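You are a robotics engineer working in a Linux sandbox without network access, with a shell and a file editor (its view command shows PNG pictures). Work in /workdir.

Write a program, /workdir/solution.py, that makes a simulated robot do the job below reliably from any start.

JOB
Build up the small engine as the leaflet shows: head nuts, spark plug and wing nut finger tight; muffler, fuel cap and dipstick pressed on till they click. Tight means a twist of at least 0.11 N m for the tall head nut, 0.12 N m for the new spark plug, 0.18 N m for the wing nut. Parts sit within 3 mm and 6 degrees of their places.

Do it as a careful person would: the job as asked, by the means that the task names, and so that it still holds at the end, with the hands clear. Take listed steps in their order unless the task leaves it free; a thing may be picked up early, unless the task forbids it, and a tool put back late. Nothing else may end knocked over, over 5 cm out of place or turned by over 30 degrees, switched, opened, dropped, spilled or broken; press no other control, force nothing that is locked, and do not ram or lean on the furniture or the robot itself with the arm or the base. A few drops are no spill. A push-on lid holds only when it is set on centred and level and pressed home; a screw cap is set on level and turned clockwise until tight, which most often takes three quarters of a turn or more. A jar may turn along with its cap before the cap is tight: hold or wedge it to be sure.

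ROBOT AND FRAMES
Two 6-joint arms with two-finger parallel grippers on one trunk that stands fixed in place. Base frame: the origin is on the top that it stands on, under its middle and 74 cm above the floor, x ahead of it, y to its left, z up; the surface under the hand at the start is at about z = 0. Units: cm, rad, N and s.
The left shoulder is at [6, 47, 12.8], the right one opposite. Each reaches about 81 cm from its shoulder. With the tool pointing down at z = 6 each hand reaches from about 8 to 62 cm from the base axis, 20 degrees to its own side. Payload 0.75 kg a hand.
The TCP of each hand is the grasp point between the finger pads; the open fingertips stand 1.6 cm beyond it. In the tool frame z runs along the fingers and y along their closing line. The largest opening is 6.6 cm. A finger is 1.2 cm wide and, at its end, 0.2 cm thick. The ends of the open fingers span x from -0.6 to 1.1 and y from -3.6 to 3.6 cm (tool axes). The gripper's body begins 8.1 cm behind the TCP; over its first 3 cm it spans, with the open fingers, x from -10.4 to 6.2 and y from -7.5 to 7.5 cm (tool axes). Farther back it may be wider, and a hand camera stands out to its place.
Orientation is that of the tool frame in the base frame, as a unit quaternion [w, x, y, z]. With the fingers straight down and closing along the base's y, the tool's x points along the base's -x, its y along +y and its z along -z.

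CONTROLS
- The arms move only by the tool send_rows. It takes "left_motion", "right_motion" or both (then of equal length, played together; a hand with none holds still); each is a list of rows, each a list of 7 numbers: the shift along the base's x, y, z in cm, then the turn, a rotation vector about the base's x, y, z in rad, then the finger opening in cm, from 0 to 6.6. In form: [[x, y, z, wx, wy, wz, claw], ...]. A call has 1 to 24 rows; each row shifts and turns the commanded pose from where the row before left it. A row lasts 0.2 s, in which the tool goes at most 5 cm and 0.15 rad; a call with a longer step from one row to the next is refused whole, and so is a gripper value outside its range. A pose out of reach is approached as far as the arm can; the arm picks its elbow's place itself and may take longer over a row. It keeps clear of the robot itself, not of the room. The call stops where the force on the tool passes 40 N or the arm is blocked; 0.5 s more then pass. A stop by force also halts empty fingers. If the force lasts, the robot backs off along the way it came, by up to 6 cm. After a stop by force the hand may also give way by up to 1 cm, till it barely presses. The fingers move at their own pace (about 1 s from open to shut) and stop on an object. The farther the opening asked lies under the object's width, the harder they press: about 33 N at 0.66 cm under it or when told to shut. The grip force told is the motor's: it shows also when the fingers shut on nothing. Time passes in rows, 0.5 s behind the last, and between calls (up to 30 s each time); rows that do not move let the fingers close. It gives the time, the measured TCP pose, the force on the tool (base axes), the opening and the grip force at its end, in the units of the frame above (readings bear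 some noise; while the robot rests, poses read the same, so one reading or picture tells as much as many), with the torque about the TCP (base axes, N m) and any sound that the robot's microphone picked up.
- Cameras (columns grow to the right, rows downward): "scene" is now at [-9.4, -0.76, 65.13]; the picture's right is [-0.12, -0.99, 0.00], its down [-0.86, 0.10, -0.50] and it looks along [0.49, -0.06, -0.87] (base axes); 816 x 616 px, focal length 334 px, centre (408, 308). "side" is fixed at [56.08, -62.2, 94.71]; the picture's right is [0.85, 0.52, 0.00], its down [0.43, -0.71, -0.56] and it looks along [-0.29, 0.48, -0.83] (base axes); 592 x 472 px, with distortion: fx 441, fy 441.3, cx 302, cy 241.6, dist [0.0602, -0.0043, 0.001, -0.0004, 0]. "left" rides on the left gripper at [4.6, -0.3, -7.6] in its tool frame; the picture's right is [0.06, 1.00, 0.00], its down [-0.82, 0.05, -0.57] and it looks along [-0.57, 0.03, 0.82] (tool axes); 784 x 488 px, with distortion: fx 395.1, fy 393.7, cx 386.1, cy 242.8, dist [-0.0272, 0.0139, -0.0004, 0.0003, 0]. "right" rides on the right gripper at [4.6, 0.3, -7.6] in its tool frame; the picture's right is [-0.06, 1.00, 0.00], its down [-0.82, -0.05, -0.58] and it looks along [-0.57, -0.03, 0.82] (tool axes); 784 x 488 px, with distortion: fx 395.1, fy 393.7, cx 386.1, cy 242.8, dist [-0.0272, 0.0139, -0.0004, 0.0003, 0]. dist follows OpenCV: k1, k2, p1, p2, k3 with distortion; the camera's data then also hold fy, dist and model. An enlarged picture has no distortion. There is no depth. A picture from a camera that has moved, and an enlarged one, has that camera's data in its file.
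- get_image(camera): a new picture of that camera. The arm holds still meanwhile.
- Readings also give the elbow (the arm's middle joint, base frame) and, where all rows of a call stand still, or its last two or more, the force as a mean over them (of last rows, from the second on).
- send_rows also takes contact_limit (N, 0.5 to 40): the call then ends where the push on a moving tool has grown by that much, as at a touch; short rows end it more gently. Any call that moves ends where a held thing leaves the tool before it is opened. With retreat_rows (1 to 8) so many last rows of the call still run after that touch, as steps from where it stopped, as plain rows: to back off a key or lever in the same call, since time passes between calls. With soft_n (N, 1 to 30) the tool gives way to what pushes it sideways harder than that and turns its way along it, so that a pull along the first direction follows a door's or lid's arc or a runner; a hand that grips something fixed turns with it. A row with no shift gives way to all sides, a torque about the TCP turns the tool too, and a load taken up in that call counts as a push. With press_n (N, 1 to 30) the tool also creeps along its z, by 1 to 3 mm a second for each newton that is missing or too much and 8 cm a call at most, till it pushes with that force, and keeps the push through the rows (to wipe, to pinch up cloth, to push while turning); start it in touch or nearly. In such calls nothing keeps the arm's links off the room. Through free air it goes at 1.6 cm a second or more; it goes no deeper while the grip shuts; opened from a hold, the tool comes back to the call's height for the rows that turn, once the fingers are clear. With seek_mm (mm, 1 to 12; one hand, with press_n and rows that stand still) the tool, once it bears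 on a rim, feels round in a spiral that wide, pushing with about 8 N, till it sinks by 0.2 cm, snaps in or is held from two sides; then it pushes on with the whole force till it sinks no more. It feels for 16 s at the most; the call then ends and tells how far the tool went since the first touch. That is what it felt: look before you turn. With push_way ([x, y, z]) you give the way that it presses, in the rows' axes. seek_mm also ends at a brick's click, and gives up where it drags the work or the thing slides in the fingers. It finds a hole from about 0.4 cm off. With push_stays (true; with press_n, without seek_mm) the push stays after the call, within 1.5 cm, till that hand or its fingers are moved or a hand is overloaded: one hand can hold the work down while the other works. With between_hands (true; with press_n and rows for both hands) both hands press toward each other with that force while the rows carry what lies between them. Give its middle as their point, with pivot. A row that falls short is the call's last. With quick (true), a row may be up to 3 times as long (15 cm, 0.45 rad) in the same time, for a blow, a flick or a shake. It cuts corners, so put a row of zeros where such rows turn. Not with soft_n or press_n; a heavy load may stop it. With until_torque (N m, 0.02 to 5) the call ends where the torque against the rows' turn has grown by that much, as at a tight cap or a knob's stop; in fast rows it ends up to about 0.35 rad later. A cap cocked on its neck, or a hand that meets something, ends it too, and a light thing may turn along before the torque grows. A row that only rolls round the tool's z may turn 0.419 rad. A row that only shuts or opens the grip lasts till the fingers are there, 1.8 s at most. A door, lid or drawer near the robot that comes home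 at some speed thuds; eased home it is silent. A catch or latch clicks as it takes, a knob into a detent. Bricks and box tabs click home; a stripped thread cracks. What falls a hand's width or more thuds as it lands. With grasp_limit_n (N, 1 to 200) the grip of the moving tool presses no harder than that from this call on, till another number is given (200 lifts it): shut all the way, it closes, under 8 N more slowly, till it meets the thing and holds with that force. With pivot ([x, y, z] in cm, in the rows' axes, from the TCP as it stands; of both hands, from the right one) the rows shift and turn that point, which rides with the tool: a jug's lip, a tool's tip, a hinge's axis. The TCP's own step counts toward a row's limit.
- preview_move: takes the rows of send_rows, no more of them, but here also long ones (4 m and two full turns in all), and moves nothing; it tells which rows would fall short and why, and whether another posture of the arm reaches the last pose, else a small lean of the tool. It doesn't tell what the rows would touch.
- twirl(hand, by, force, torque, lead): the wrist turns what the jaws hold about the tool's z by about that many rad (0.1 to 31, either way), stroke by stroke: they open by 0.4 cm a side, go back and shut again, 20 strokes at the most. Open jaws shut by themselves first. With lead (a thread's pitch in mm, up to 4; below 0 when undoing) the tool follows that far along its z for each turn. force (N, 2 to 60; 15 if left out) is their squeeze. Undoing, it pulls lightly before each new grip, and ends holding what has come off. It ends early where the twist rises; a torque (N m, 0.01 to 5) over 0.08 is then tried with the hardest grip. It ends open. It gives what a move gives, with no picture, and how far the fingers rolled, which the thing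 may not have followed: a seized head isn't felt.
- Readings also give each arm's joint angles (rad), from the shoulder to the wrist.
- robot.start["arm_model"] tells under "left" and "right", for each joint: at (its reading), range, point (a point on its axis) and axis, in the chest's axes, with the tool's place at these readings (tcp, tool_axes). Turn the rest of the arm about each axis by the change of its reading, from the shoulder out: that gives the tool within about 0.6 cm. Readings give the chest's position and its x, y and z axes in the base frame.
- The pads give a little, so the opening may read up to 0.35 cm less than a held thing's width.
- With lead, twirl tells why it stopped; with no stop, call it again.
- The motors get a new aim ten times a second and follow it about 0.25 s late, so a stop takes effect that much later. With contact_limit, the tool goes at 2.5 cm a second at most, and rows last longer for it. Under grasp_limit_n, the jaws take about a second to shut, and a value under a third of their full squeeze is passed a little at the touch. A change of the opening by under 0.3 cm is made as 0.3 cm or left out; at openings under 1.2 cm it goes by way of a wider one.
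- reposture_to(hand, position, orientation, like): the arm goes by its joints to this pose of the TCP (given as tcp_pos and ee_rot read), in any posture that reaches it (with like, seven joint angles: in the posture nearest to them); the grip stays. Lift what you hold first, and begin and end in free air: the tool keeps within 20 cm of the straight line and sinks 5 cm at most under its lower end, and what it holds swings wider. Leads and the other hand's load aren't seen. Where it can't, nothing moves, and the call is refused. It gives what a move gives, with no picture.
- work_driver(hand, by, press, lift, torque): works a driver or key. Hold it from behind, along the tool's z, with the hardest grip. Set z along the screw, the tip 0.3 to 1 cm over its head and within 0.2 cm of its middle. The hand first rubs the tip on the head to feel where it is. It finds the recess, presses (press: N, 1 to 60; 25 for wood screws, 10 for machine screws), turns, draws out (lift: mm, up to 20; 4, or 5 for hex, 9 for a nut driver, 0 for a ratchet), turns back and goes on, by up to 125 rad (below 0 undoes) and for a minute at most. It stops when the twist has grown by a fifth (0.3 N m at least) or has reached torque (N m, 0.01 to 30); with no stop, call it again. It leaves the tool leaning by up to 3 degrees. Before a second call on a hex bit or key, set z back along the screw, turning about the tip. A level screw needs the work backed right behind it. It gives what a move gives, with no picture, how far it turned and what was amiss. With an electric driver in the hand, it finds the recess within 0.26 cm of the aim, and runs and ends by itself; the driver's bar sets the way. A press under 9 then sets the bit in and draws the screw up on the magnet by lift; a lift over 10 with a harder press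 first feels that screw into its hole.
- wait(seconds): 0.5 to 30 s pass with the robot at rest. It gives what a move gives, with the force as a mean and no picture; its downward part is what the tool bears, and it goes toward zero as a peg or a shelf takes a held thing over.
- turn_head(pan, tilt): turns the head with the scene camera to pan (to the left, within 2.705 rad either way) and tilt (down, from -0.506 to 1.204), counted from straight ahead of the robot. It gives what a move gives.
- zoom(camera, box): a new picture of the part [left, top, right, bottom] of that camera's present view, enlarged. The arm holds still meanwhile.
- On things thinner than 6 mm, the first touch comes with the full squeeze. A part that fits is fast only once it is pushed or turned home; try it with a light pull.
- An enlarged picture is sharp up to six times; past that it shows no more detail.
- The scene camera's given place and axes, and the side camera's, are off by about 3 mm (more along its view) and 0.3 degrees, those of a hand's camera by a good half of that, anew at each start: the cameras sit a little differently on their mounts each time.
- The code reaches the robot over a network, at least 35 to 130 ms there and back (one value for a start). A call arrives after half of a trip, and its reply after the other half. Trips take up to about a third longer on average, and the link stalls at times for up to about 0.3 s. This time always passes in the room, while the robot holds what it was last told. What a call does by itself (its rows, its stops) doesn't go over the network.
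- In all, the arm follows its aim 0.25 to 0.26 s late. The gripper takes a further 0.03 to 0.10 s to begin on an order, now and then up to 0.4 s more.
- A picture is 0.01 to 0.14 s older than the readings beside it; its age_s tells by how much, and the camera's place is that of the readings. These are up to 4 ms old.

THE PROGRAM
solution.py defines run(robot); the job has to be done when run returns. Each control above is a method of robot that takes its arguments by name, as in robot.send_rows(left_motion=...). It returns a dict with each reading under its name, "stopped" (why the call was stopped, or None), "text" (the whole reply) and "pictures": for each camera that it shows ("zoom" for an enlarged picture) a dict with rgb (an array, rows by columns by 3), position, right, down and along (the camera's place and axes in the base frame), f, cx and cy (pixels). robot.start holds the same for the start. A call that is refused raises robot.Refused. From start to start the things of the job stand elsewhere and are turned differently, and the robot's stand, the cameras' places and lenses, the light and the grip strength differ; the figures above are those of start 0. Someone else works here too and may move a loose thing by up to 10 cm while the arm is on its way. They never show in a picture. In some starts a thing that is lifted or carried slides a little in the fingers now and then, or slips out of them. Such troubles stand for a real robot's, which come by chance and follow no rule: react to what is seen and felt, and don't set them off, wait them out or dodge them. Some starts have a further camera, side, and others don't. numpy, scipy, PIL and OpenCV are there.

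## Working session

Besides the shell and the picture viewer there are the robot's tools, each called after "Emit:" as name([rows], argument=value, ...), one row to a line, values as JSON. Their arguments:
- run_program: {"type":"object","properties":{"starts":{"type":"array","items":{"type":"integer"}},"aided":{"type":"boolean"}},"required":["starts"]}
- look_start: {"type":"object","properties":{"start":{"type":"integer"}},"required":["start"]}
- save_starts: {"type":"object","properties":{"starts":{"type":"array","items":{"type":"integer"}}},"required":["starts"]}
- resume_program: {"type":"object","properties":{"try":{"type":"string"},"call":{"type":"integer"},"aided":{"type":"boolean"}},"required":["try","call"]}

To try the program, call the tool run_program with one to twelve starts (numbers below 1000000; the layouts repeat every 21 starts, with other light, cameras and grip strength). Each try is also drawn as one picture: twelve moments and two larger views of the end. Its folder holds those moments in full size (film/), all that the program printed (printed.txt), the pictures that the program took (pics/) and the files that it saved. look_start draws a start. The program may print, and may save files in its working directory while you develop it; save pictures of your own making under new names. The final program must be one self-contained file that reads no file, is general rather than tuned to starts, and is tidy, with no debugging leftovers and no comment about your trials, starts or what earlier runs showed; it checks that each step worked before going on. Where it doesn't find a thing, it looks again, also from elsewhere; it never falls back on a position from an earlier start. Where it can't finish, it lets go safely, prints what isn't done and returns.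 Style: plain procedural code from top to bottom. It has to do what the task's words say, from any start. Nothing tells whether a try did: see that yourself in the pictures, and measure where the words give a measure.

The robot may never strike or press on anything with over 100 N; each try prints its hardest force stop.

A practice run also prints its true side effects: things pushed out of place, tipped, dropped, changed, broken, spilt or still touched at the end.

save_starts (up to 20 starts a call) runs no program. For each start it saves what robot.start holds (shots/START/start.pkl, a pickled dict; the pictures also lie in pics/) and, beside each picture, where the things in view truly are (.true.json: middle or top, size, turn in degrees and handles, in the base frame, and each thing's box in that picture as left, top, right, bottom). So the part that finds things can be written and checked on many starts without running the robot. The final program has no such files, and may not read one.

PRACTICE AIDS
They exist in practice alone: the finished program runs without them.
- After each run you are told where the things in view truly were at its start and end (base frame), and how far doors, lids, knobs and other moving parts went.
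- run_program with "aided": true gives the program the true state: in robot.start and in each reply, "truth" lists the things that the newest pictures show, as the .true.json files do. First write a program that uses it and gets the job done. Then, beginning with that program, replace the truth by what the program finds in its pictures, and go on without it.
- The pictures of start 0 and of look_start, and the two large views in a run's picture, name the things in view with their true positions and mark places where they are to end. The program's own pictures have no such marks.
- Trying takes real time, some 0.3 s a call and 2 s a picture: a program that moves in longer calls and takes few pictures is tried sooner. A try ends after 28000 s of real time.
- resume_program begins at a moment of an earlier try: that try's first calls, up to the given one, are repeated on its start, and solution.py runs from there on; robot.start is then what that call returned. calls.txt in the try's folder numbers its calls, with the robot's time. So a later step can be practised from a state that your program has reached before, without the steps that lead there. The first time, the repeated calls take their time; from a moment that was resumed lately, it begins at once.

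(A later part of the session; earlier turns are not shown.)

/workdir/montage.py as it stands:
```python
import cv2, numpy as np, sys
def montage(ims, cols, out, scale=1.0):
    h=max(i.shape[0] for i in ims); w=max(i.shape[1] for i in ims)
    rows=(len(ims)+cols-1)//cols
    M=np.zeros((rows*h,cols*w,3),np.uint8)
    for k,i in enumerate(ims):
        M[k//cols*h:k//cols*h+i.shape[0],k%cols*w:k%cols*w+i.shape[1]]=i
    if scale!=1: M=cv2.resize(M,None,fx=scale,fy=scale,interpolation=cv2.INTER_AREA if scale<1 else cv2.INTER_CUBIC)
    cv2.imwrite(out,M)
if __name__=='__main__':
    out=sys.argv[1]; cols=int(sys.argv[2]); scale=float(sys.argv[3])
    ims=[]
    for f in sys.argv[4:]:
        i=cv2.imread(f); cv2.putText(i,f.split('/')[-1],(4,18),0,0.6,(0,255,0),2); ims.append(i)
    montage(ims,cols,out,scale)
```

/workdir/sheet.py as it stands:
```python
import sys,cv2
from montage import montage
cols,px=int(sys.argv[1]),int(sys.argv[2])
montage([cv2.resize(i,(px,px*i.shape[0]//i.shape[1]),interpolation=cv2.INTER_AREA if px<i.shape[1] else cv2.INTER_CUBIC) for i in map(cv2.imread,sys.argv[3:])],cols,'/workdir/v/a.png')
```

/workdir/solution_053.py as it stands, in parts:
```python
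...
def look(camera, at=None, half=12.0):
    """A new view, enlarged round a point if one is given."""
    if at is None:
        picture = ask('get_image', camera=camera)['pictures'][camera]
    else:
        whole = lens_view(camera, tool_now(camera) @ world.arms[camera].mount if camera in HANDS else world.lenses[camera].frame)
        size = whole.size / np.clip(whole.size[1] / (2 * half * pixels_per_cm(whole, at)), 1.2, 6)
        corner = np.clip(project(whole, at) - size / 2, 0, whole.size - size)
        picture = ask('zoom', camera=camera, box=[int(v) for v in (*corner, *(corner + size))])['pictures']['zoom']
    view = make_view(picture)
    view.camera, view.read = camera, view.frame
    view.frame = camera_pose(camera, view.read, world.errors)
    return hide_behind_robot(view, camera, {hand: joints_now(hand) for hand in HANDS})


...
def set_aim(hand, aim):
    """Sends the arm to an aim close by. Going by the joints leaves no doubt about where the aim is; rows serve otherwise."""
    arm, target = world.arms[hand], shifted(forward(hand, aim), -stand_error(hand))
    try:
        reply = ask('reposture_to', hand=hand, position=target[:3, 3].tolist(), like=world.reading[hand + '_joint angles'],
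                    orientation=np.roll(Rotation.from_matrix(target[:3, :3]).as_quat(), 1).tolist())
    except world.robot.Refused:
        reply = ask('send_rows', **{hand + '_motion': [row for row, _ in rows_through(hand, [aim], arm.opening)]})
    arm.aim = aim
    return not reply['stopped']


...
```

View /workdir/v/a.png

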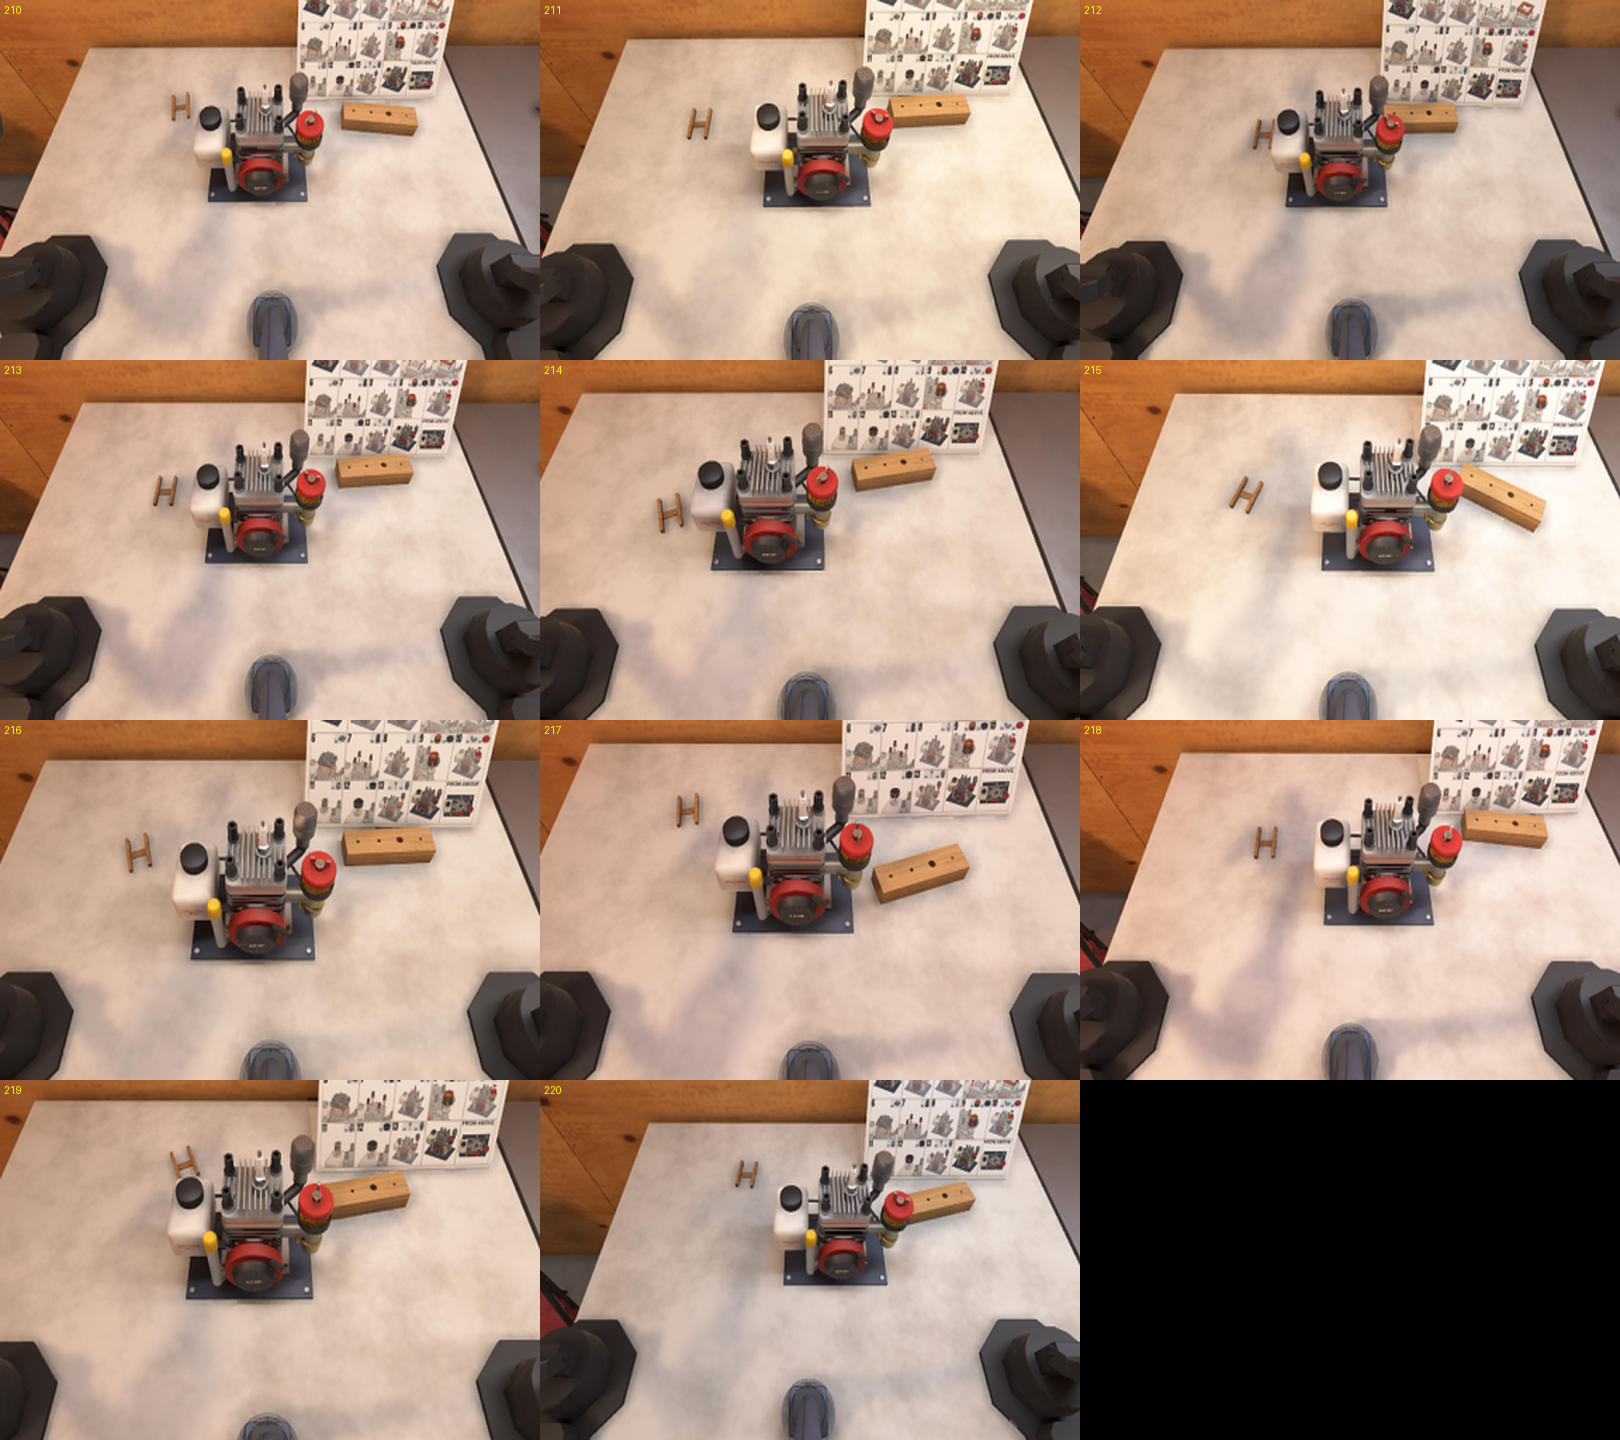

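Emit:
run_program(starts=[221,222,223,224,225,226,227,228,229,230])

```text
start 221: the program ran to its end; ended at 1936 s after 1407 calls; force stops 0; side effects: none; picture: runs/054_start221/film.png
truly, at the start (base frame, cm): intake valve middle [38.9, -31.4, 0.7], turned 2.0 degrees; exhaust valve middle [34.4, -24.1, 0.7], turned -89.0 degrees; dowel sleeve middle [43.2, 13.5, 0.7], turned -15.0 degrees; dowel sleeve middle [56.3, 39.4, 0.7], turned -121.0 degrees; copper head gasket middle [42.2, 32.8, 1.3], turned -114.0 degrees; cylinder head middle [27.4, 27.7, 1.5], turned -163.0 degrees; air cleaner pan middle [20.1, -34.7, 0.7], turned -83.0 degrees; pleated element middle [15.9, 5.2, 1.8], turned -32.0 degrees; air cleaner lid middle [34.8, -46.1, 0.6], turned 153.0 degrees; tank strainer middle [40.0, 50.3, 1.6], turned 62.0 degrees; tall head nut middle [39.6, -11.2, 0.9], turned 139.0 degrees; tall head nut middle [11.5, -5.5, 0.9], turned 160.0 degrees; tall head nut middle [26.2, -20.7, 0.9], turned 83.0 degrees; tall head nut middle [18.7, -7.2, 0.9], turned 162.0 degrees; new spark plug middle [45.4, -28.6, 6.4], turned -99.0 degrees; wing nut middle [33.9, -10.1, 0.7], turned 104.0 degrees
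truly, at the end (base frame, cm): intake valve middle [30.4, -0.1, 12.5], turned -89.0 degrees; exhaust valve middle [33.6, -0.1, 12.5], turned 87.0 degrees; dowel sleeve middle [35.6, -1.5, 16.0], turned 44.0 degrees; dowel sleeve middle [29.0, 6.5, 16.0], turned -166.0 degrees; copper head gasket middle [32.0, 2.5, 16.1], turned -90.0 degrees; cylinder head middle [32.0, 2.5, 17.7], turned -91.0 degrees; air cleaner pan middle [28.9, -8.0, 15.7], turned -50.0 degrees; pleated element middle [29.0, -8.0, 17.1], turned -126.0 degrees; air cleaner lid middle [29.0, -8.1, 18.6], turned -162.0 degrees; tank strainer middle [33.2, 13.6, 14.3], turned 16.0 degrees; tall head nut middle [28.4, -1.5, 19.6], turned -168.0 degrees; tall head nut middle [35.0, 6.5, 19.6], turned 46.0 degrees; tall head nut middle [35.6, -1.5, 19.6], turned -36.0 degrees; tall head nut middle [29.0, 6.5, 19.6], turned -160.0 degrees; new spark plug middle [32.0, 1.3, 21.6], turned 149.0 degrees; wing nut middle [29.0, -8.0, 20.2], turned -111.0 degrees
the engine is built

start 222: the program ran to its end; ended at 1770 s after 1257 calls; force stops 0; side effects: none; picture: runs/054_start222/film.png
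truly, at the start (base frame, cm): intake valve middle [21.0, -22.6, 0.7], turned 64.0 degrees; exhaust valve middle [42.2, 8.1, 0.7], turned -21.0 degrees; dowel sleeve middle [40.8, 1.3, 0.7], turned -46.0 degrees; dowel sleeve middle [4.3, 33.9, 0.7], turned -112.0 degrees; copper head gasket middle [49.9, 20.0, 1.3], turned -101.0 degrees; cylinder head middle [22.0, 27.8, 1.5], turned 64.0 degrees; air cleaner pan middle [5.9, -13.7, 0.7], turned 75.0 degrees; pleated element middle [25.1, -32.1, 1.8], turned -109.0 degrees; air cleaner lid middle [8.4, -28.2, 0.6], turned 54.0 degrees; tank strainer middle [46.5, 44.7, 1.6], turned 127.0 degrees; tall head nut middle [39.9, -7.3, 0.9], turned -114.0 degrees; tall head nut middle [32.6, -29.2, 0.9], turned -65.0 degrees; tall head nut middle [35.7, -47.7, 0.9], turned -126.0 degrees; tall head nut middle [19.5, -39.4, 0.9], turned 97.0 degrees; new spark plug middle [41.2, -28.0, 6.4], turned -92.0 degrees; wing nut middle [16.1, -5.4, 0.8], turned -26.0 degrees
truly, at the end (base frame, cm): intake valve middle [25.4, -0.1, 12.5], turned -90.0 degrees; exhaust valve middle [28.6, -0.1, 12.5], turned 109.0 degrees; dowel sleeve middle [24.0, 6.5, 16.0], turned -15.0 degrees; copper head gasket middle [26.9, 2.6, 16.1], turned -90.0 degrees; cylinder head middle [27.0, 2.5, 17.6], turned -90.0 degrees; air cleaner pan middle [24.0, -7.9, 15.7], turned 75.0 degrees; pleated element middle [24.1, -8.0, 17.1], turned -80.0 degrees; air cleaner lid middle [23.9, -8.0, 18.6], turned -6.0 degrees; tank strainer middle [28.1, 13.7, 14.3], turned 70.0 degrees; tall head nut middle [30.6, -1.5, 19.6], turned -43.0 degrees; tall head nut middle [23.4, -1.5, 19.6], turned -173.0 degrees; tall head nut middle [24.0, 6.5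, 19.6], turned -144.0 degrees; tall head nut middle [30.0, 6.5, 19.6], turned -66.0 degrees; new spark plug middle [27.0, 1.3, 21.6], turned 11.0 degrees; wing nut middle [24.0, -8.0, 20.2], turned -93.0 degrees; muffler middle [33.6, -6.3, 16.6], turned 105.0 degrees
the engine is built

start 223: the program ran to its end; ended at 1804 s after 1349 calls; force stops 0; side effects: none; picture: runs/054_start223/film.png
truly, at the start (base frame, cm): intake valve middle [29.5, -38.0, 0.7], turned -165.0 degrees; exhaust valve middle [40.8, -20.6, 0.6], turned -166.0 degrees; dowel sleeve middle [40.4, 30.3, 0.7], turned -18.0 degrees; dowel sleeve middle [21.5, 23.2, 0.7], turned -163.0 degrees; copper head gasket middle [52.9, 28.7, 1.3], turned -102.0 degrees; cylinder head middle [31.9, 26.2, 1.5], turned -172.0 degrees; air cleaner pan middle [48.0, 10.4, 0.7], turned 113.0 degrees; pleated element middle [9.9, -7.1, 1.8], turned 104.0 degrees; air cleaner lid middle [38.6, -44.4, 0.6], turned -42.0 degrees; tank strainer middle [10.0, 26.2, 1.6], turned 76.0 degrees; tall head nut middle [32.9, -14.4, 0.9], turned -150.0 degrees; tall head nut middle [18.7, -5.1, 0.9], turned -127.0 degrees; tall head nut middle [22.1, -43.1, 0.9], turned 116.0 degrees; tall head nut middle [24.2, -27.7, 0.9], turned -27.0 degrees; new spark plug middle [45.8, -21.4, 6.4], turned -93.0 degrees; wing nut middle [30.6, -22.2, 0.8], turned 131.0 degrees
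truly, at the end (base frame, cm): intake valve middle [30.4, -0.1, 12.5], turned -88.0 degrees; exhaust valve middle [33.6, -0.1, 12.5], turned 70.0 degrees; dowel sleeve middle [35.6, -1.5, 16.0], turned 82.0 degrees; copper head gasket middle [32.0, 2.5, 16.1], turned -90.0 degrees; cylinder head middle [32.0, 2.4, 17.6], turned -90.0 degrees; air cleaner pan middle [29.0, -8.1, 15.7], turned 143.0 degrees; pleated element middle [28.9, -8.1, 17.1], turned 74.0 degrees; air cleaner lid middle [28.9, -8.0, 18.6], turned -12.0 degrees; tank strainer middle [33.3, 13.6, 14.3], turned 123.0 degrees; tall head nut middle [35.0, 6.5, 19.6], turned -121.0 degrees; tall head nut middle [35.6, -1.5, 19.6], turned -47.0 degrees; tall head nut middle [28.4, -1.5, 19.6], turned 107.0 degrees; tall head nut middle [29.0, 6.5, 19.6], turned -80.0 degrees; new spark plug middle [32.0, 1.2, 21.6], turned 152.0 degrees; wing nut middle [29.0, -8.0, 20.2], turned -114.0 degrees; muffler middle [38.6, -6.3, 16.6], turned 105.0 degrees
trouble: the dowel sleeve is not where it was
the engine is built

start 224: the program ran to its end; ended at 2662 s after 2075 calls; force stops 0; side effects: none; picture: runs/054_start224/film.png
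truly, at the start (base frame, cm): intake valve middle [20.5, -31.7, 0.7], turned 91.0 degrees; exhaust valve middle [13.8, -4.4, 0.7], turned -55.0 degrees; dowel sleeve middle [55.3, 27.1, 0.7], turned 144.0 degrees; dowel sleeve middle [39.4, 25.1, 0.7], turned -20.0 degrees; copper head gasket middle [52.2, 16.3, 1.3], turned -94.0 degrees; cylinder head middle [25.9, 25.7, 1.5], turned 94.0 degrees; air cleaner pan middle [6.8, -21.1, 0.7], turned -134.0 degrees; pleated element middle [27.0, -44.6, 1.8], turned 128.0 degrees; air cleaner lid middle [36.9, -46.8, 0.6], turned 57.0 degrees; tank strainer middle [45.3, 27.7, 1.6], turned 5.0 degrees; tall head nut middle [13.3, 14.1, 0.9], turned 112.0 degrees; tall head nut middle [20.5, 7.1, 0.9], turned -96.0 degrees; tall head nut middle [49.2, -4.2, 0.9], turned 41.0 degrees; tall head nut middle [33.9, -31.0, 0.9], turned -55.0 degrees; new spark plug middle [44.0, -25.6, 6.4], turned -75.0 degrees; wing nut middle [22.2, -7.3, 0.7], turned -18.0 degrees
truly, at the end (base frame, cm): intake valve middle [30.4, -0.1, 12.5], turned -117.0 degrees; exhaust valve middle [33.6, -0.1, 12.5], turned 131.0 degrees; dowel sleeve middle [29.0, 6.5, 16.0], turned 99.0 degrees; dowel sleeve middle [35.6, -1.5, 16.0], turned -19.0 degrees; copper head gasket middle [32.0, 2.4, 16.1], turned -90.0 degrees; cylinder head middle [32.0, 2.6, 17.6], turned -90.0 degrees; air cleaner pan middle [29.0, -7.9, 15.7], turned -150.0 degrees; pleated element middle [29.1, -8.0, 17.1], turned 172.0 degrees; air cleaner lid middle [29.0, -8.0, 18.6], turned 86.0 degrees; tank strainer middle [33.2, 13.6, 14.3], turned -12.0 degrees; tall head nut middle [35.6, -1.5, 19.6], turned 41.0 degrees; tall head nut middle [35.0, 6.5, 19.6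], turned 177.0 degrees; tall head nut middle [28.4, -1.5, 19.6], turned -93.0 degrees; tall head nut middle [29.0, 6.5, 19.6], turned -89.0 degrees; new spark plug middle [32.0, 1.4, 21.6], turned 151.0 degrees; wing nut middle [29.0, -8.0, 20.2], turned -138.0 degrees
trouble: the element is not where it was
trouble: the dipstick is not on its place
trouble: the dipstick is not to be found
trouble: the dipstick is not to be found
trouble: the dipstick is not to be found
trouble: the dipstick is not to be found
trouble: the dipstick is not to be found
trouble: the dipstick is not to be found
trouble: the dipstick is not to be found
not done: dipstick, muffler

start 225: the program ran to its end; ended at 2078 s after 1436 calls; force stops 0; side effects: none; picture: runs/054_start225/film.png
truly, at the start (base frame, cm): intake valve middle [29.5, -28.2, 0.7], turned -82.0 degrees; exhaust valve middle [34.3, -20.9, 0.7], turned -7.0 degrees; dowel sleeve middle [42.1, 20.8, 0.7], turned -22.0 degrees; dowel sleeve middle [19.4, 9.4, 0.7], turned 46.0 degrees; copper head gasket middle [51.2, 21.5, 1.3], turned -118.0 degrees; cylinder head middle [20.6, 28.3, 1.5], turned 12.0 degrees; air cleaner pan middle [46.6, 6.6, 0.7], turned -78.0 degrees; pleated element middle [15.8, -12.3, 1.8], turned 150.0 degrees; air cleaner lid middle [37.8, -50.6, 0.6], turned 93.0 degrees; tank strainer middle [13.9, 7.2, 1.6], turned 152.0 degrees; tall head nut middle [49.2, 0.1, 0.9], turned -25.0 degrees; tall head nut middle [17.3, -5.1, 0.9], turned -58.0 degrees; tall head nut middle [35.6, -41.1, 0.9], turned 53.0 degrees; tall head nut middle [10.7, -23.5, 0.9], turned 85.0 degrees; new spark plug middle [44.7, -31.9, 6.4], turned -90.0 degrees; wing nut middle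 [26.5, -22.3, 0.8], turned -33.0 degrees
truly, at the end (base frame, cm): intake valve middle [30.4, -5.1, 12.5], turned -93.0 degrees; dowel sleeve middle [29.0, 1.5, 16.0], turned -44.0 degrees; dowel sleeve middle [35.6, -6.5, 16.0], turned 0.0 degrees; copper head gasket middle [32.0, -2.5, 16.1], turned -90.0 degrees; cylinder head middle [32.0, -2.6, 17.6], turned -90.0 degrees; air cleaner pan middle [29.0, -13.0, 15.7], turned -164.0 degrees; pleated element middle [29.1, -13.1, 17.1], turned 149.0 degrees; air cleaner lid middle [29.0, -13.1, 18.6], turned -147.0 degrees; tall head nut middle [28.4, -6.5, 19.6], turned 139.0 degrees; tall head nut middle [35.0, 1.5, 19.6], turned 26.0 degrees; tall head nut middle [35.6, -6.5, 19.6], turned -51.0 degrees; tall head nut middle [29.0, 1.5, 19.6], turned 151.0 degrees; new spark plug middle [32.0, -3.8, 21.6], turned -109.0 degrees; wing nut middle [29.0, -13.0, 20.2], turned -129.0 degrees; muffler middle [38.6, -11.3, 16.6], turned -30.0 degrees; fuel cap middle [33.2, 8.7, 15.5], turned 98.0 degrees
trouble: the fingers do not get down to the dowel sleeve
trouble: the dowel sleeve is not where it was
trouble: the arm was held up
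the engine is built

start 226: the program ran to its end; ended at 1892 s after 1302 calls; force stops 0; side effects: none; picture: runs/054_start226/film.png
truly, at the start (base frame, cm): intake valve middle [46.1, 10.3, 0.7], turned 93.0 degrees; exhaust valve middle [52.9, 4.1, 0.7], turned 133.0 degrees; dowel sleeve middle [46.4, 4.9, 0.7], turned 146.0 degrees; dowel sleeve middle [28.9, 37.5, 0.7], turned 28.0 degrees; copper head gasket middle [45.4, 28.1, 1.3], turned -118.0 degrees; cylinder head middle [30.7, 26.2, 1.5], turned -115.0 degrees; air cleaner pan middle [5.0, -17.5, 0.7], turned -29.0 degrees; pleated element middle [12.3, 8.7, 1.8], turned -67.0 degrees; air cleaner lid middle [17.6, -37.0, 0.6], turned 10.0 degrees; tank strainer middle [8.1, 26.7, 1.6], turned -83.0 degrees; tall head nut middle [22.7, -28.8, 0.9], turned -87.0 degrees; tall head nut middle [21.5, -17.2, 0.9], turned -157.0 degrees; tall head nut middle [9.1, -7.2, 0.9], turned 149.0 degrees; tall head nut middle [8.0, 1.3, 0.9], turned 159.0 degrees; new spark plug middle [45.7, -27.1, 6.4], turned -84.0 degrees; wing nut middle [34.5, -27.1, 0.8], turned 140.0 degrees
truly, at the end (base frame, cm): intake valve middle [30.4, -0.1, 12.5], turned 2.0 degrees; exhaust valve middle [33.6, -0.1, 12.5], turned 28.0 degrees; dowel sleeve middle [35.6, -1.5, 16.0], turned 172.0 degrees; dowel sleeve middle [29.0, 6.5, 16.0], turned -15.0 degrees; copper head gasket middle [32.0, 2.5, 16.1], turned -90.0 degrees; cylinder head middle [32.0, 2.4, 17.6], turned -90.0 degrees; air cleaner pan middle [28.9, -8.0, 15.7], turned -44.0 degrees; pleated element middle [29.0, -8.1, 17.1], turned -82.0 degrees; air cleaner lid middle [28.9, -8.0, 18.6], turned 39.0 degrees; tank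 strainer middle [33.1, 13.6, 14.3], turned -38.0 degrees; tall head nut middle [29.0, 6.5, 19.6], turned -96.0 degrees; tall head nut middle [35.6, -1.5, 19.6], turned -165.0 degrees; tall head nut middle [35.0, 6.5, 19.6], turned 29.0 degrees; tall head nut middle [28.4, -1.5, 19.6], turned 155.0 degrees; new spark plug middle [32.0, 1.2, 21.6], turned 139.0 degrees; wing nut middle [29.0, -8.0, 20.2], turned -114.0 degrees
trouble: the head nut is not where it was
the engine is built

start 227: the program ran to its end; ended at 1919 s after 1315 calls; force stops 0; side effects: none; picture: runs/054_start227/film.png
truly, at the start (base frame, cm): intake valve middle [41.7, -12.0, 0.7], turned -95.0 degrees; exhaust valve middle [35.8, -26.4, 0.7], turned -110.0 degrees; dowel sleeve middle [17.7, 35.3, 0.7], turned -100.0 degrees; dowel sleeve middle [34.7, 29.5, 0.7], turned -61.0 degrees; copper head gasket middle [46.4, 27.2, 1.3], turned -116.0 degrees; cylinder head middle [49.7, 10.3, 1.5], turned -119.0 degrees; air cleaner pan middle [25.8, -41.8, 0.7], turned 97.0 degrees; pleated element middle [45.3, -4.2, 1.8], turned -99.0 degrees; air cleaner lid middle [31.8, -19.1, 0.6], turned 87.0 degrees; tank strainer middle [10.6, 32.7, 1.6], turned -147.0 degrees; tall head nut middle [51.6, -2.3, 0.9], turned -18.0 degrees; tall head nut middle [43.5, -41.2, 0.9], turned 127.0 degrees; tall head nut middle [27.7, -25.5, 0.9], turned 34.0 degrees; tall head nut middle [20.8, -11.7, 0.9], turned 1.0 degrees; new spark plug middle [45.4, -29.0, 6.4], turned -96.0 degrees; wing nut middle [23.4, -20.3, 0.8], turned 114.0 degrees
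truly, at the end (base frame, cm): intake valve middle [30.4, -0.1, 12.5], turned -51.0 degrees; exhaust valve middle [33.6, -0.1, 12.5], turned 97.0 degrees; copper head gasket middle [32.0, 2.5, 16.1], turned -90.0 degrees; cylinder head middle [32.1, 2.4, 17.6], turned -90.0 degrees; air cleaner pan middle [29.0, -8.1, 15.7], turned 154.0 degrees; pleated element middle [29.0, -7.9, 17.1], turned -159.0 degrees; air cleaner lid middle [29.1, -8.0, 18.6], turned 116.0 degrees; tank strainer middle [33.2, 13.7, 14.3], turned -99.0 degrees; tall head nut middle [28.4, -1.5, 19.6], turned 118.0 degrees; tall head nut middle [35.6, -1.5, 19.6], turned -50.0 degrees; tall head nut middle [29.0, 6.5, 19.6], turned -156.0 degrees; tall head nut middle [35.0, 6.5, 19.6], turned -88.0 degrees; new spark plug middle [32.1, 1.2, 21.6], turned 152.0 degrees; wing nut middle [29.0, -8.0, 20.2], turned -109.0 degrees; muffler middle [38.6, -6.3, 16.6], turned 106.0 degrees; fuel cap middle [33.2, 13.7, 15.5], turned 151.0 degrees
trouble: the fingers do not get down to the head nut
the engine is built

start 228: the program ran to its end; ended at 1876 s after 1282 calls; force stops 0; side effects: none; picture: runs/054_start228/film.png
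truly, at the start (base frame, cm): intake valve middle [38.4, -45.1, 0.7], turned 172.0 degrees; exhaust valve middle [26.7, -15.4, 0.7], turned -20.0 degrees; dowel sleeve middle [52.6, 36.4, 0.7], turned 9.0 degrees; dowel sleeve middle [6.7, 31.7, 0.7], turned -83.0 degrees; copper head gasket middle [48.9, 26.5, 1.3], turned -120.0 degrees; cylinder head middle [12.0, 14.2, 1.5], turned -65.0 degrees; air cleaner pan middle [17.3, 0.7, 0.7], turned -64.0 degrees; pleated element middle [10.3, -19.8, 1.8], turned -86.0 degrees; air cleaner lid middle [26.4, -36.7, 0.6], turned 104.0 degrees; tank strainer middle [13.0, 31.1, 1.6], turned 111.0 degrees; tall head nut middle [32.2, -43.6, 0.9], turned -180.0 degrees; tall head nut middle [33.1, -22.9, 0.9], turned 65.0 degrees; tall head nut middle [13.2, -10.0, 0.9], turned 31.0 degrees; tall head nut middle [18.5, -6.6, 0.9], turned 7.0 degrees; new spark plug middle [43.5, -30.4, 6.4], turned -85.0 degrees; wing nut middle [5.5, -35.0, 0.8], turned 141.0 degrees
truly, at the end (base frame, cm): intake valve middle [30.4, -0.1, 12.5], turned -124.0 degrees; exhaust valve middle [33.6, -0.1, 12.5], turned 97.0 degrees; dowel sleeve middle [29.0, 6.5, 16.0], turned 15.0 degrees; dowel sleeve middle [35.6, -1.5, 16.0], turned -170.0 degrees; copper head gasket middle [32.0, 2.4, 16.1], turned -90.0 degrees; cylinder head middle [32.0, 2.4, 17.7], turned -90.0 degrees; air cleaner pan middle [28.9, -8.0, 15.7], turned -49.0 degrees; pleated element middle [29.0, -8.0, 17.1], turned -103.0 degrees; air cleaner lid middle [29.0, -7.9, 18.6], turned 134.0 degrees; tank strainer middle [33.3, 13.6, 14.3], turned 154.0 degrees; tall head nut middle [35.6, -1.5, 19.6], turned -42.0 degrees; tall head nut middle [28.4, -1.5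, 19.6], turned 91.0 degrees; tall head nut middle [29.0, 6.5, 19.6], turned 179.0 degrees; tall head nut middle [35.0, 6.5, 19.6], turned 48.0 degrees; new spark plug middle [32.0, 1.2, 21.6], turned 151.0 degrees; wing nut middle [29.0, -8.0, 20.2], turned -18.0 degrees
trouble: the head is not where it was
the engine is built

start 229: the program ran to its end; ended at 2052 s after 1489 calls; force stops 0; side effects: none; picture: runs/054_start229/film.png
truly, at the start (base frame, cm): intake valve middle [37.0, -36.8, 0.7], turned 136.0 degrees; exhaust valve middle [43.7, 15.6, 0.7], turned -35.0 degrees; dowel sleeve middle [35.5, 26.7, 0.7], turned -162.0 degrees; dowel sleeve middle [13.9, 19.4, 0.7], turned -62.0 degrees; copper head gasket middle [33.3, 35.4, 1.3], turned -85.0 degrees; cylinder head middle [43.8, 50.3, 1.5], turned 113.0 degrees; air cleaner pan middle [26.7, -23.6, 0.7], turned 78.0 degrees; pleated element middle [0.5, -10.1, 1.8], turned -36.0 degrees; air cleaner lid middle [39.4, -4.2, 0.6], turned -138.0 degrees; tank strainer middle [31.7, 49.8, 1.6], turned -89.0 degrees; tall head nut middle [14.5, 2.4, 0.9], turned -165.0 degrees; tall head nut middle [11.4, 7.4, 0.9], turned -149.0 degrees; tall head nut middle [32.5, -5.9, 0.9], turned 37.0 degrees; tall head nut middle [31.6, -33.8, 0.9], turned -102.0 degrees; new spark plug middle [39.0, -22.9, 6.4], turned -90.0 degrees; wing nut middle [10.3, -4.1, 0.8], turned -53.0 degrees
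truly, at the end (base frame, cm): intake valve middle [25.4, 4.9, 12.5], turned -129.0 degrees; dowel sleeve middle [24.0, 11.5, 16.0], turned 45.0 degrees; copper head gasket middle [26.9, 7.4, 16.1], turned -90.0 degrees; cylinder head middle [27.0, 7.4, 17.6], turned -90.0 degrees; air cleaner pan middle [24.0, -3.0, 15.7], turned 108.0 degrees; pleated element middle [24.0, -2.9, 17.1], turned -142.0 degrees; air cleaner lid middle [23.9, -3.0, 18.6], turned -63.0 degrees; tank strainer middle [28.2, 18.8, 14.3], turned -134.0 degrees; tall head nut middle [30.0, 11.5, 19.6], turned 16.0 degrees; tall head nut middle [30.6, 3.5, 19.6], turned -57.0 degrees; tall head nut middle [23.4, 3.5, 19.6], turned -175.0 degrees; tall head nut middle [24.0, 11.5, 19.6], turned -62.0 degrees; new spark plug middle [27.0, 6.2, 21.6], turned 106.0 degrees; wing nut middle [24.0, -3.0, 20.2], turned -126.0 degrees; muffler middle [33.6, -1.3, 16.6], turned 47.0 degrees; fuel cap middle [28.2, 18.7, 15.5], turned -159.0 degrees
the engine is built

start 230: the program ran to its end; ended at 1707 s after 1264 calls; force stops 1, the hardest at 40 N; side effects: none; picture: runs/054_start230/film.png
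truly, at the start (base frame, cm): intake valve middle [41.1, 0.0, 0.7], turned -16.0 degrees; exhaust valve middle [27.8, -31.9, 0.7], turned 25.0 degrees; dowel sleeve middle [15.5, -7.0, 0.7], turned -6.0 degrees; dowel sleeve middle [19.7, 26.2, 0.7], turned -144.0 degrees; copper head gasket middle [43.2, 24.1, 1.3], turned -51.0 degrees; cylinder head middle [53.1, 9.5, 1.5], turned 86.0 degrees; air cleaner pan middle [27.9, -44.5, 0.7], turned -36.0 degrees; pleated element middle [6.5, -10.1, 1.8], turned -173.0 degrees; air cleaner lid middle [26.3, -20.3, 0.6], turned -134.0 degrees; tank strainer middle [33.7, 39.6, 1.6], turned 86.0 degrees; tall head nut middle [35.2, -29.2, 0.9], turned 153.0 degrees; tall head nut middle [22.5, -28.1, 0.9], turned 77.0 degrees; tall head nut middle [34.1, -20.3, 0.9], turned -35.0 degrees; tall head nut middle [16.5, -28.2, 0.9], turned 65.0 degrees; new spark plug middle [42.2, -25.2, 6.4], turned -91.0 degrees; wing nut middle [36.4, -45.4, 0.8], turned 141.0 degrees
truly, at the end (base frame, cm): intake valve middle [25.4, -5.1, 12.5], turned -68.0 degrees; exhaust valve middle [28.6, -5.1, 12.5], turned 48.0 degrees; dowel sleeve middle [30.6, -6.5, 16.0], turned 69.0 degrees; copper head gasket middle [27.0, -2.5, 16.1], turned -90.0 degrees; cylinder head middle [27.0, -2.5, 17.6], turned -90.0 degrees; air cleaner pan middle [24.0, -12.9, 15.7], turned 37.0 degrees; pleated element middle [23.9, -13.0, 17.1], turned 172.0 degrees; air cleaner lid middle [24.1, -13.0, 18.6], turned -103.0 degrees; tall head nut middle [24.0, 1.5, 19.6], turned -40.0 degrees; tall head nut middle [30.6, -6.5, 19.6], turned -33.0 degrees; tall head nut middle [23.4, -6.5, 19.6], turned -173.0 degrees; tall head nut middle [30.0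, 1.5, 19.6], turned -76.0 degrees; new spark plug middle [27.0, -3.7, 21.6], turned -112.0 degrees; wing nut middle [24.0, -13.0, 20.2], turned -100.0 degrees; muffler middle [33.6, -11.3, 16.6], turned 126.0 degrees; fuel cap middle [28.2, 8.7, 15.5], turned -117.0 degrees
trouble: the arm was held up
the engine is built
```

```bash
cd /workdir; awk '$1>1180 && $1<1420' runs/054_start224/calls.txt | awk '{printf "%s:%s:%s ", $1,$2,$4} END {print ""}' | sed 's/send_rows/r/g; s/get_image/img/g'
```

```text
1181:1700.2:zoom 1182:1700.4:zoom 1183:1701.4:preview_move 1184:1704.8:r 1185:1707.7:r 1186:1707.7:img 1187:1709.2:r 1188:1709.3:img 1189:1710.7:r 1190:1711.5:reposture_to 1191:1711.5:img 1192:1712.7:r 1193:1713.4:reposture_to 1194:1714.2:reposture_to 1195:1715.0:reposture_to 1196:1716.8:r 1197:1718.0:r 1198:1718.1:img 1199:1721.6:r 1200:1724.6:r 1201:1724.6:img 1202:1724.8:zoom 1203:1724.9:zoom 1204:1726.3:r 1205:1727.1:reposture_to 1206:1727.9:reposture_to 1207:1728.0:img 1208:1728.1:zoom 1209:1728.3:zoom 1210:1729.5:reposture_to 1211:1730.8:r 1212:1731.6:r 1213:1733.0:r 1214:1734.6:r 1215:1734.6:img 1216:1734.8:zoom 1217:1734.9:zoom 1218:1736.7:r 1219:1736.8:img 1220:1736.9:zoom 1221:1737.0:zoom 1222:1738.9:r 1223:1739.8:reposture_to 1224:1740.6:reposture_to 1225:1743.2:r 1226:1745.7:r 1227:1746.5:reposture_to 1228:1747.5:r 1229:1747.6:img 1230:1747.7:zoom 1231:1747.9:zoom 1232:1752.0:r 1233:1755.4:r 1234:1755.5:img 1235:1757.0:r 1236:1757.8:reposture_to 1237:1758.6:reposture_to 1238:1759.3:reposture_to 1239:1760.2:reposture_to 1240:1761.0:reposture_to 1241:1761.0:img 1242:1762.4:r 1243:1763.2:reposture_to 1244:1764.0:reposture_to 1245:1764.8:reposture_to 1246:1764.9:img 1247:1766.2:r 1248:1767.0:reposture_to 1249:1767.8:reposture_to 1250:1769.2:r 1251:1771.7:r 1252:1771.8:img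 1253:1779.1:r 1254:1780.9:r 1255:1783.9:r 1256:1784.0:img 1257:1784.1:zoom 1258:1784.3:zoom 1259:1785.9:r 1260:1786.6:reposture_to 1261:1786.7:img 1262:1786.9:zoom 1263:1787.0:zoom 1264:1788.3:reposture_to 1265:1789.1:reposture_to 1266:1790.5:r 1267:1795.9:r 1268:1797.0:r 1269:1798.4:r 1270:1800.2:r 1271:1800.2:img 1272:1800.4:zoom 1273:1800.6:zoom 1274:1806.7:r 1275:1807.9:r 1276:1810.1:r 1277:1810.2:img 1278:1810.3:zoom 1279:1810.5:zoom 1280:1814.8:r 1281:1817.8:r 1282:1817.8:img 1283:1817.9:zoom 1284:1818.8:zoom 1285:1819.6:zoom 1286:1819.7:zoom 1287:1819.9:zoom 1288:1820.0:zoom 1289:1820.1:zoom 1290:1820.2:zoom 1291:1820.4:zoom 1292:1820.5:zoom 1293:1820.7:zoom 1294:1820.8:zoom 1295:1820.9:zoom 1296:1821.2:zoom 1297:1821.5:zoom 1298:1821.8:zoom 1299:1822.2:zoom 1300:1822.4:zoom 1301:1822.6:preview_move 1302:1822.7:preview_move 1303:1827.0:r 1304:1827.1:img 1305:1827.2:zoom 1306:1827.4:zoom 1307:1827.6:zoom 1308:1827.7:zoom 1309:1827.9:zoom 1310:1828.0:preview_move 1311:1828.1:preview_move 1312:1828.2:preview_move 1313:1828.3:preview_move 1314:1833.1:r 1315:1833.2:img 1316:1833.3:zoom 1317:1833.5:preview_move 1318:1833.5:preview_move 1319:1838.0:r 1320:1838.1:img 1321:1838.2:zoom 1322:1838.6:zoom 1323:1839.2:zoom 1324:1839.3:preview_move 1325:1839.4:preview_move 1326:1839.4:preview_move 1327:1839.5:preview_move 1328:1845.3:r 1329:1846.7:r 1330:1846.7:img 1331:1846.9:preview_move 1332:1847.0:preview_move 1333:1847.0:preview_move 1334:1851.1:r 1335:1855.1:r 1336:1855.2:img 1337:1855.2:zoom 1338:1855.5:zoom 1339:1855.7:zoom 1340:1855.8:zoom 1341:1855.9:zoom 1342:1856.1:preview_move 1343:1860.1:r 1344:1860.2:img 1345:1860.4:preview_move 1346:1860.4:preview_move 1347:1860.9:preview_move 1348:1864.2:r 1349:1864.4:img 1350:1864.5:preview_move 1351:1864.7:preview_move 1352:1868.6:r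 1353:1872.0:r 1354:1872.1:img 1355:1872.2:zoom 1356:1872.4:zoom 1357:1872.5:zoom 1358:1872.7:zoom 1359:1872.8:preview_move 1360:1872.9:preview_move 1361:1878.8:r 1362:1880.2:r 1363:1880.3:img 1364:1880.4:zoom 1365:1880.5:preview_move 1366:1880.6:preview_move 1367:1880.8:preview_move 1368:1886.7:r 1369:1891.1:r 1370:1891.1:img 1371:1891.2:zoom 1372:1891.8:zoom 1373:1892.5:zoom 1374:1895.8:r 1375:1899.7:r 1376:1899.8:img 1377:1900.0:zoom 1378:1900.1:zoom 1379:1933.7:r 1380:1936.7:r 1381:1936.8:img 1382:1936.8:zoom 1383:1937.4:zoom 1384:1938.1:zoom 1385:1938.2:zoom 1386:1938.3:zoom 1387:1938.5:zoom 1388:1938.6:zoom 1389:1938.7:zoom 1390:1938.8:zoom 1391:1939.0:zoom 1392:1939.2:zoom 1393:1939.4:zoom 1394:1939.5:zoom 1395:1939.8:zoom 1396:1940.0:zoom 1397:1940.2:zoom 1398:1940.5:zoom 1399:1940.7:zoom 1400:1940.9:zoom 1401:1941.1:preview_move 1402:1941.1:preview_move 1403:1941.2:preview_move 1404:1941.3:preview_move 1405:1945.5:r 1406:1945.5:img 1407:1945.6:zoom 1408:1946.1:zoom 1409:1946.8:zoom 1410:1947.0:zoom 1411:1947.1:zoom 1412:1947.4:preview_move 1413:1947.5:preview_move 1414:1947.5:preview_move 1415:1947.6:preview_move 1416:1947.7:preview_move 1417:1947.8:preview_move 1418:1952.2:r 1419:1956.3:r 
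```

View /workdir/runs/054_start224/film.png

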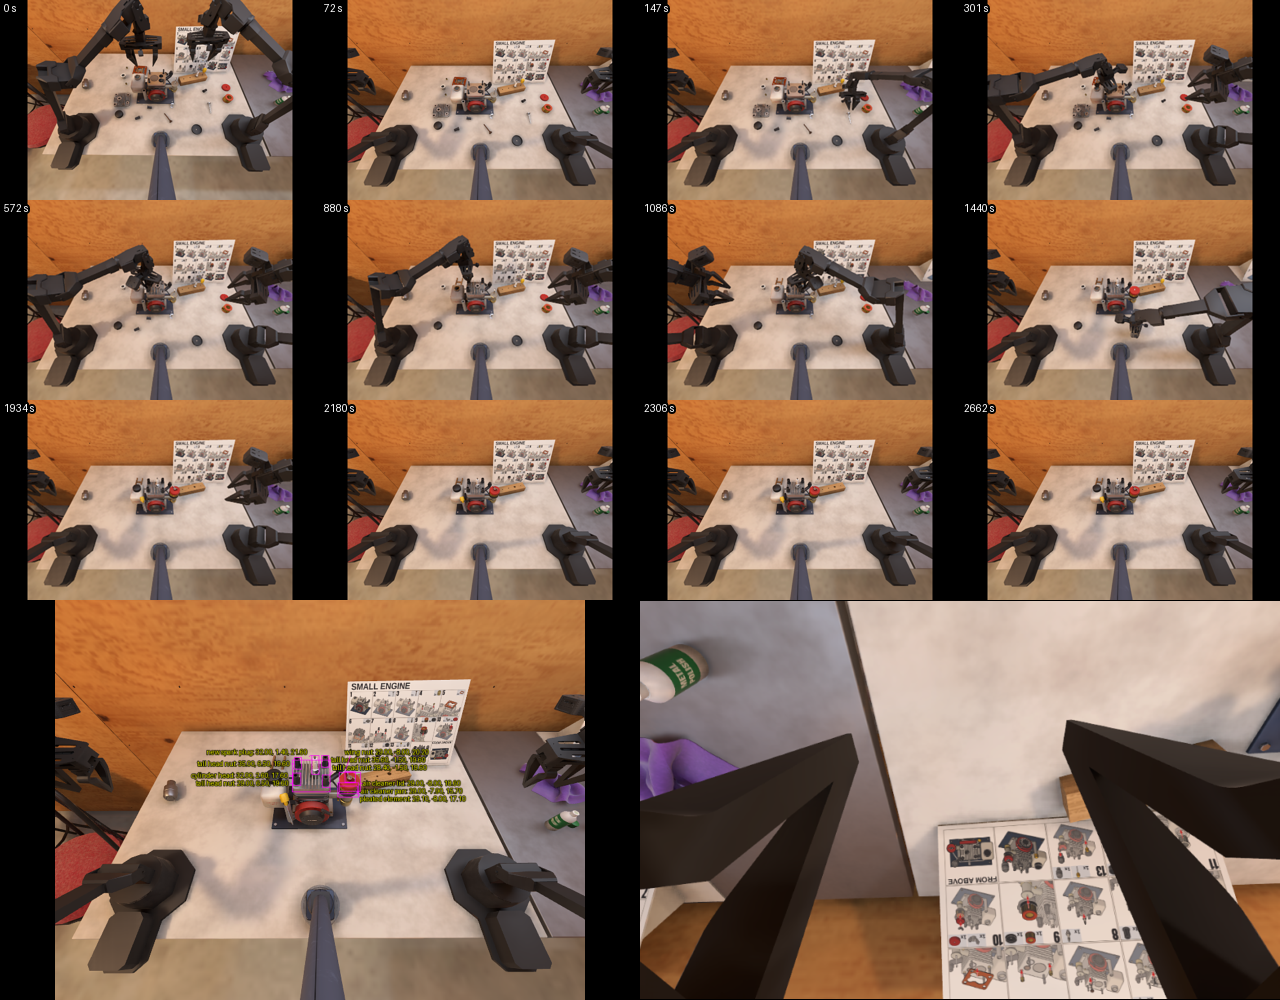

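```bash
cd /workdir && P=runs/054_start224/pics; ls $P | grep png | awk -F_ '$1>=1198 && $1<=1283' | sort -n | tr '\n' ' '; rm -f v/a.png; python3 sheet.py 4 400 $(ls $P | grep png | awk -F_ '$1>=1250 && $1<=1280' | sort -n | sed "s#^#$P/#") $P/1376*.png $P/1377*.png $P/1378*.png
```

```text
1203_right.png 1204_zoom.png 1205_zoom.png 1208_left.png 1213_left.png 1215_left.png 1219_left.png 1223_left.png 1224_zoom.png 1225_zoom.png 1227_left.png 1228_zoom.png 1229_zoom.png 1241_left.png 1242_zoom.png 1243_zoom.png 1247_left.png 1249_left.png 1252_left.png 1259_left.png 1262_left.png 1263_zoom.png 1264_zoom.png 1268_left.png 1269_zoom.png 1270_zoom.png 1276_left.png 1277_zoom.png 1278_zoom.png 1280_left.png 1281_zoom.png 1282_zoom.png [ WARN:0@0.182] global loadsave.cpp:275 findDecoder imread_('runs/054_start224/pics/1376*.png'): can't open/read file: check file path/integrity
Traceback (most recent call last):
  File "/workdir/sheet.py", line 4, in <module>
    montage([cv2.resize(i,(px,px*i.shape[0]//i.shape[1]),interpolation=cv2.INTER_AREA if px<i.shape[1] else cv2.INTER_CUBIC) for i in map(cv2.imread,sys.argv[3:])],cols,'/workdir/v/a.png')
                                 ^^^^^^^
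AttributeError: 'NoneType' object has no attribute 'shape'
```

View /workdir/v/a.png

```text
The path /workdir/v/a.png does not exist. Please provide a valid path.
```

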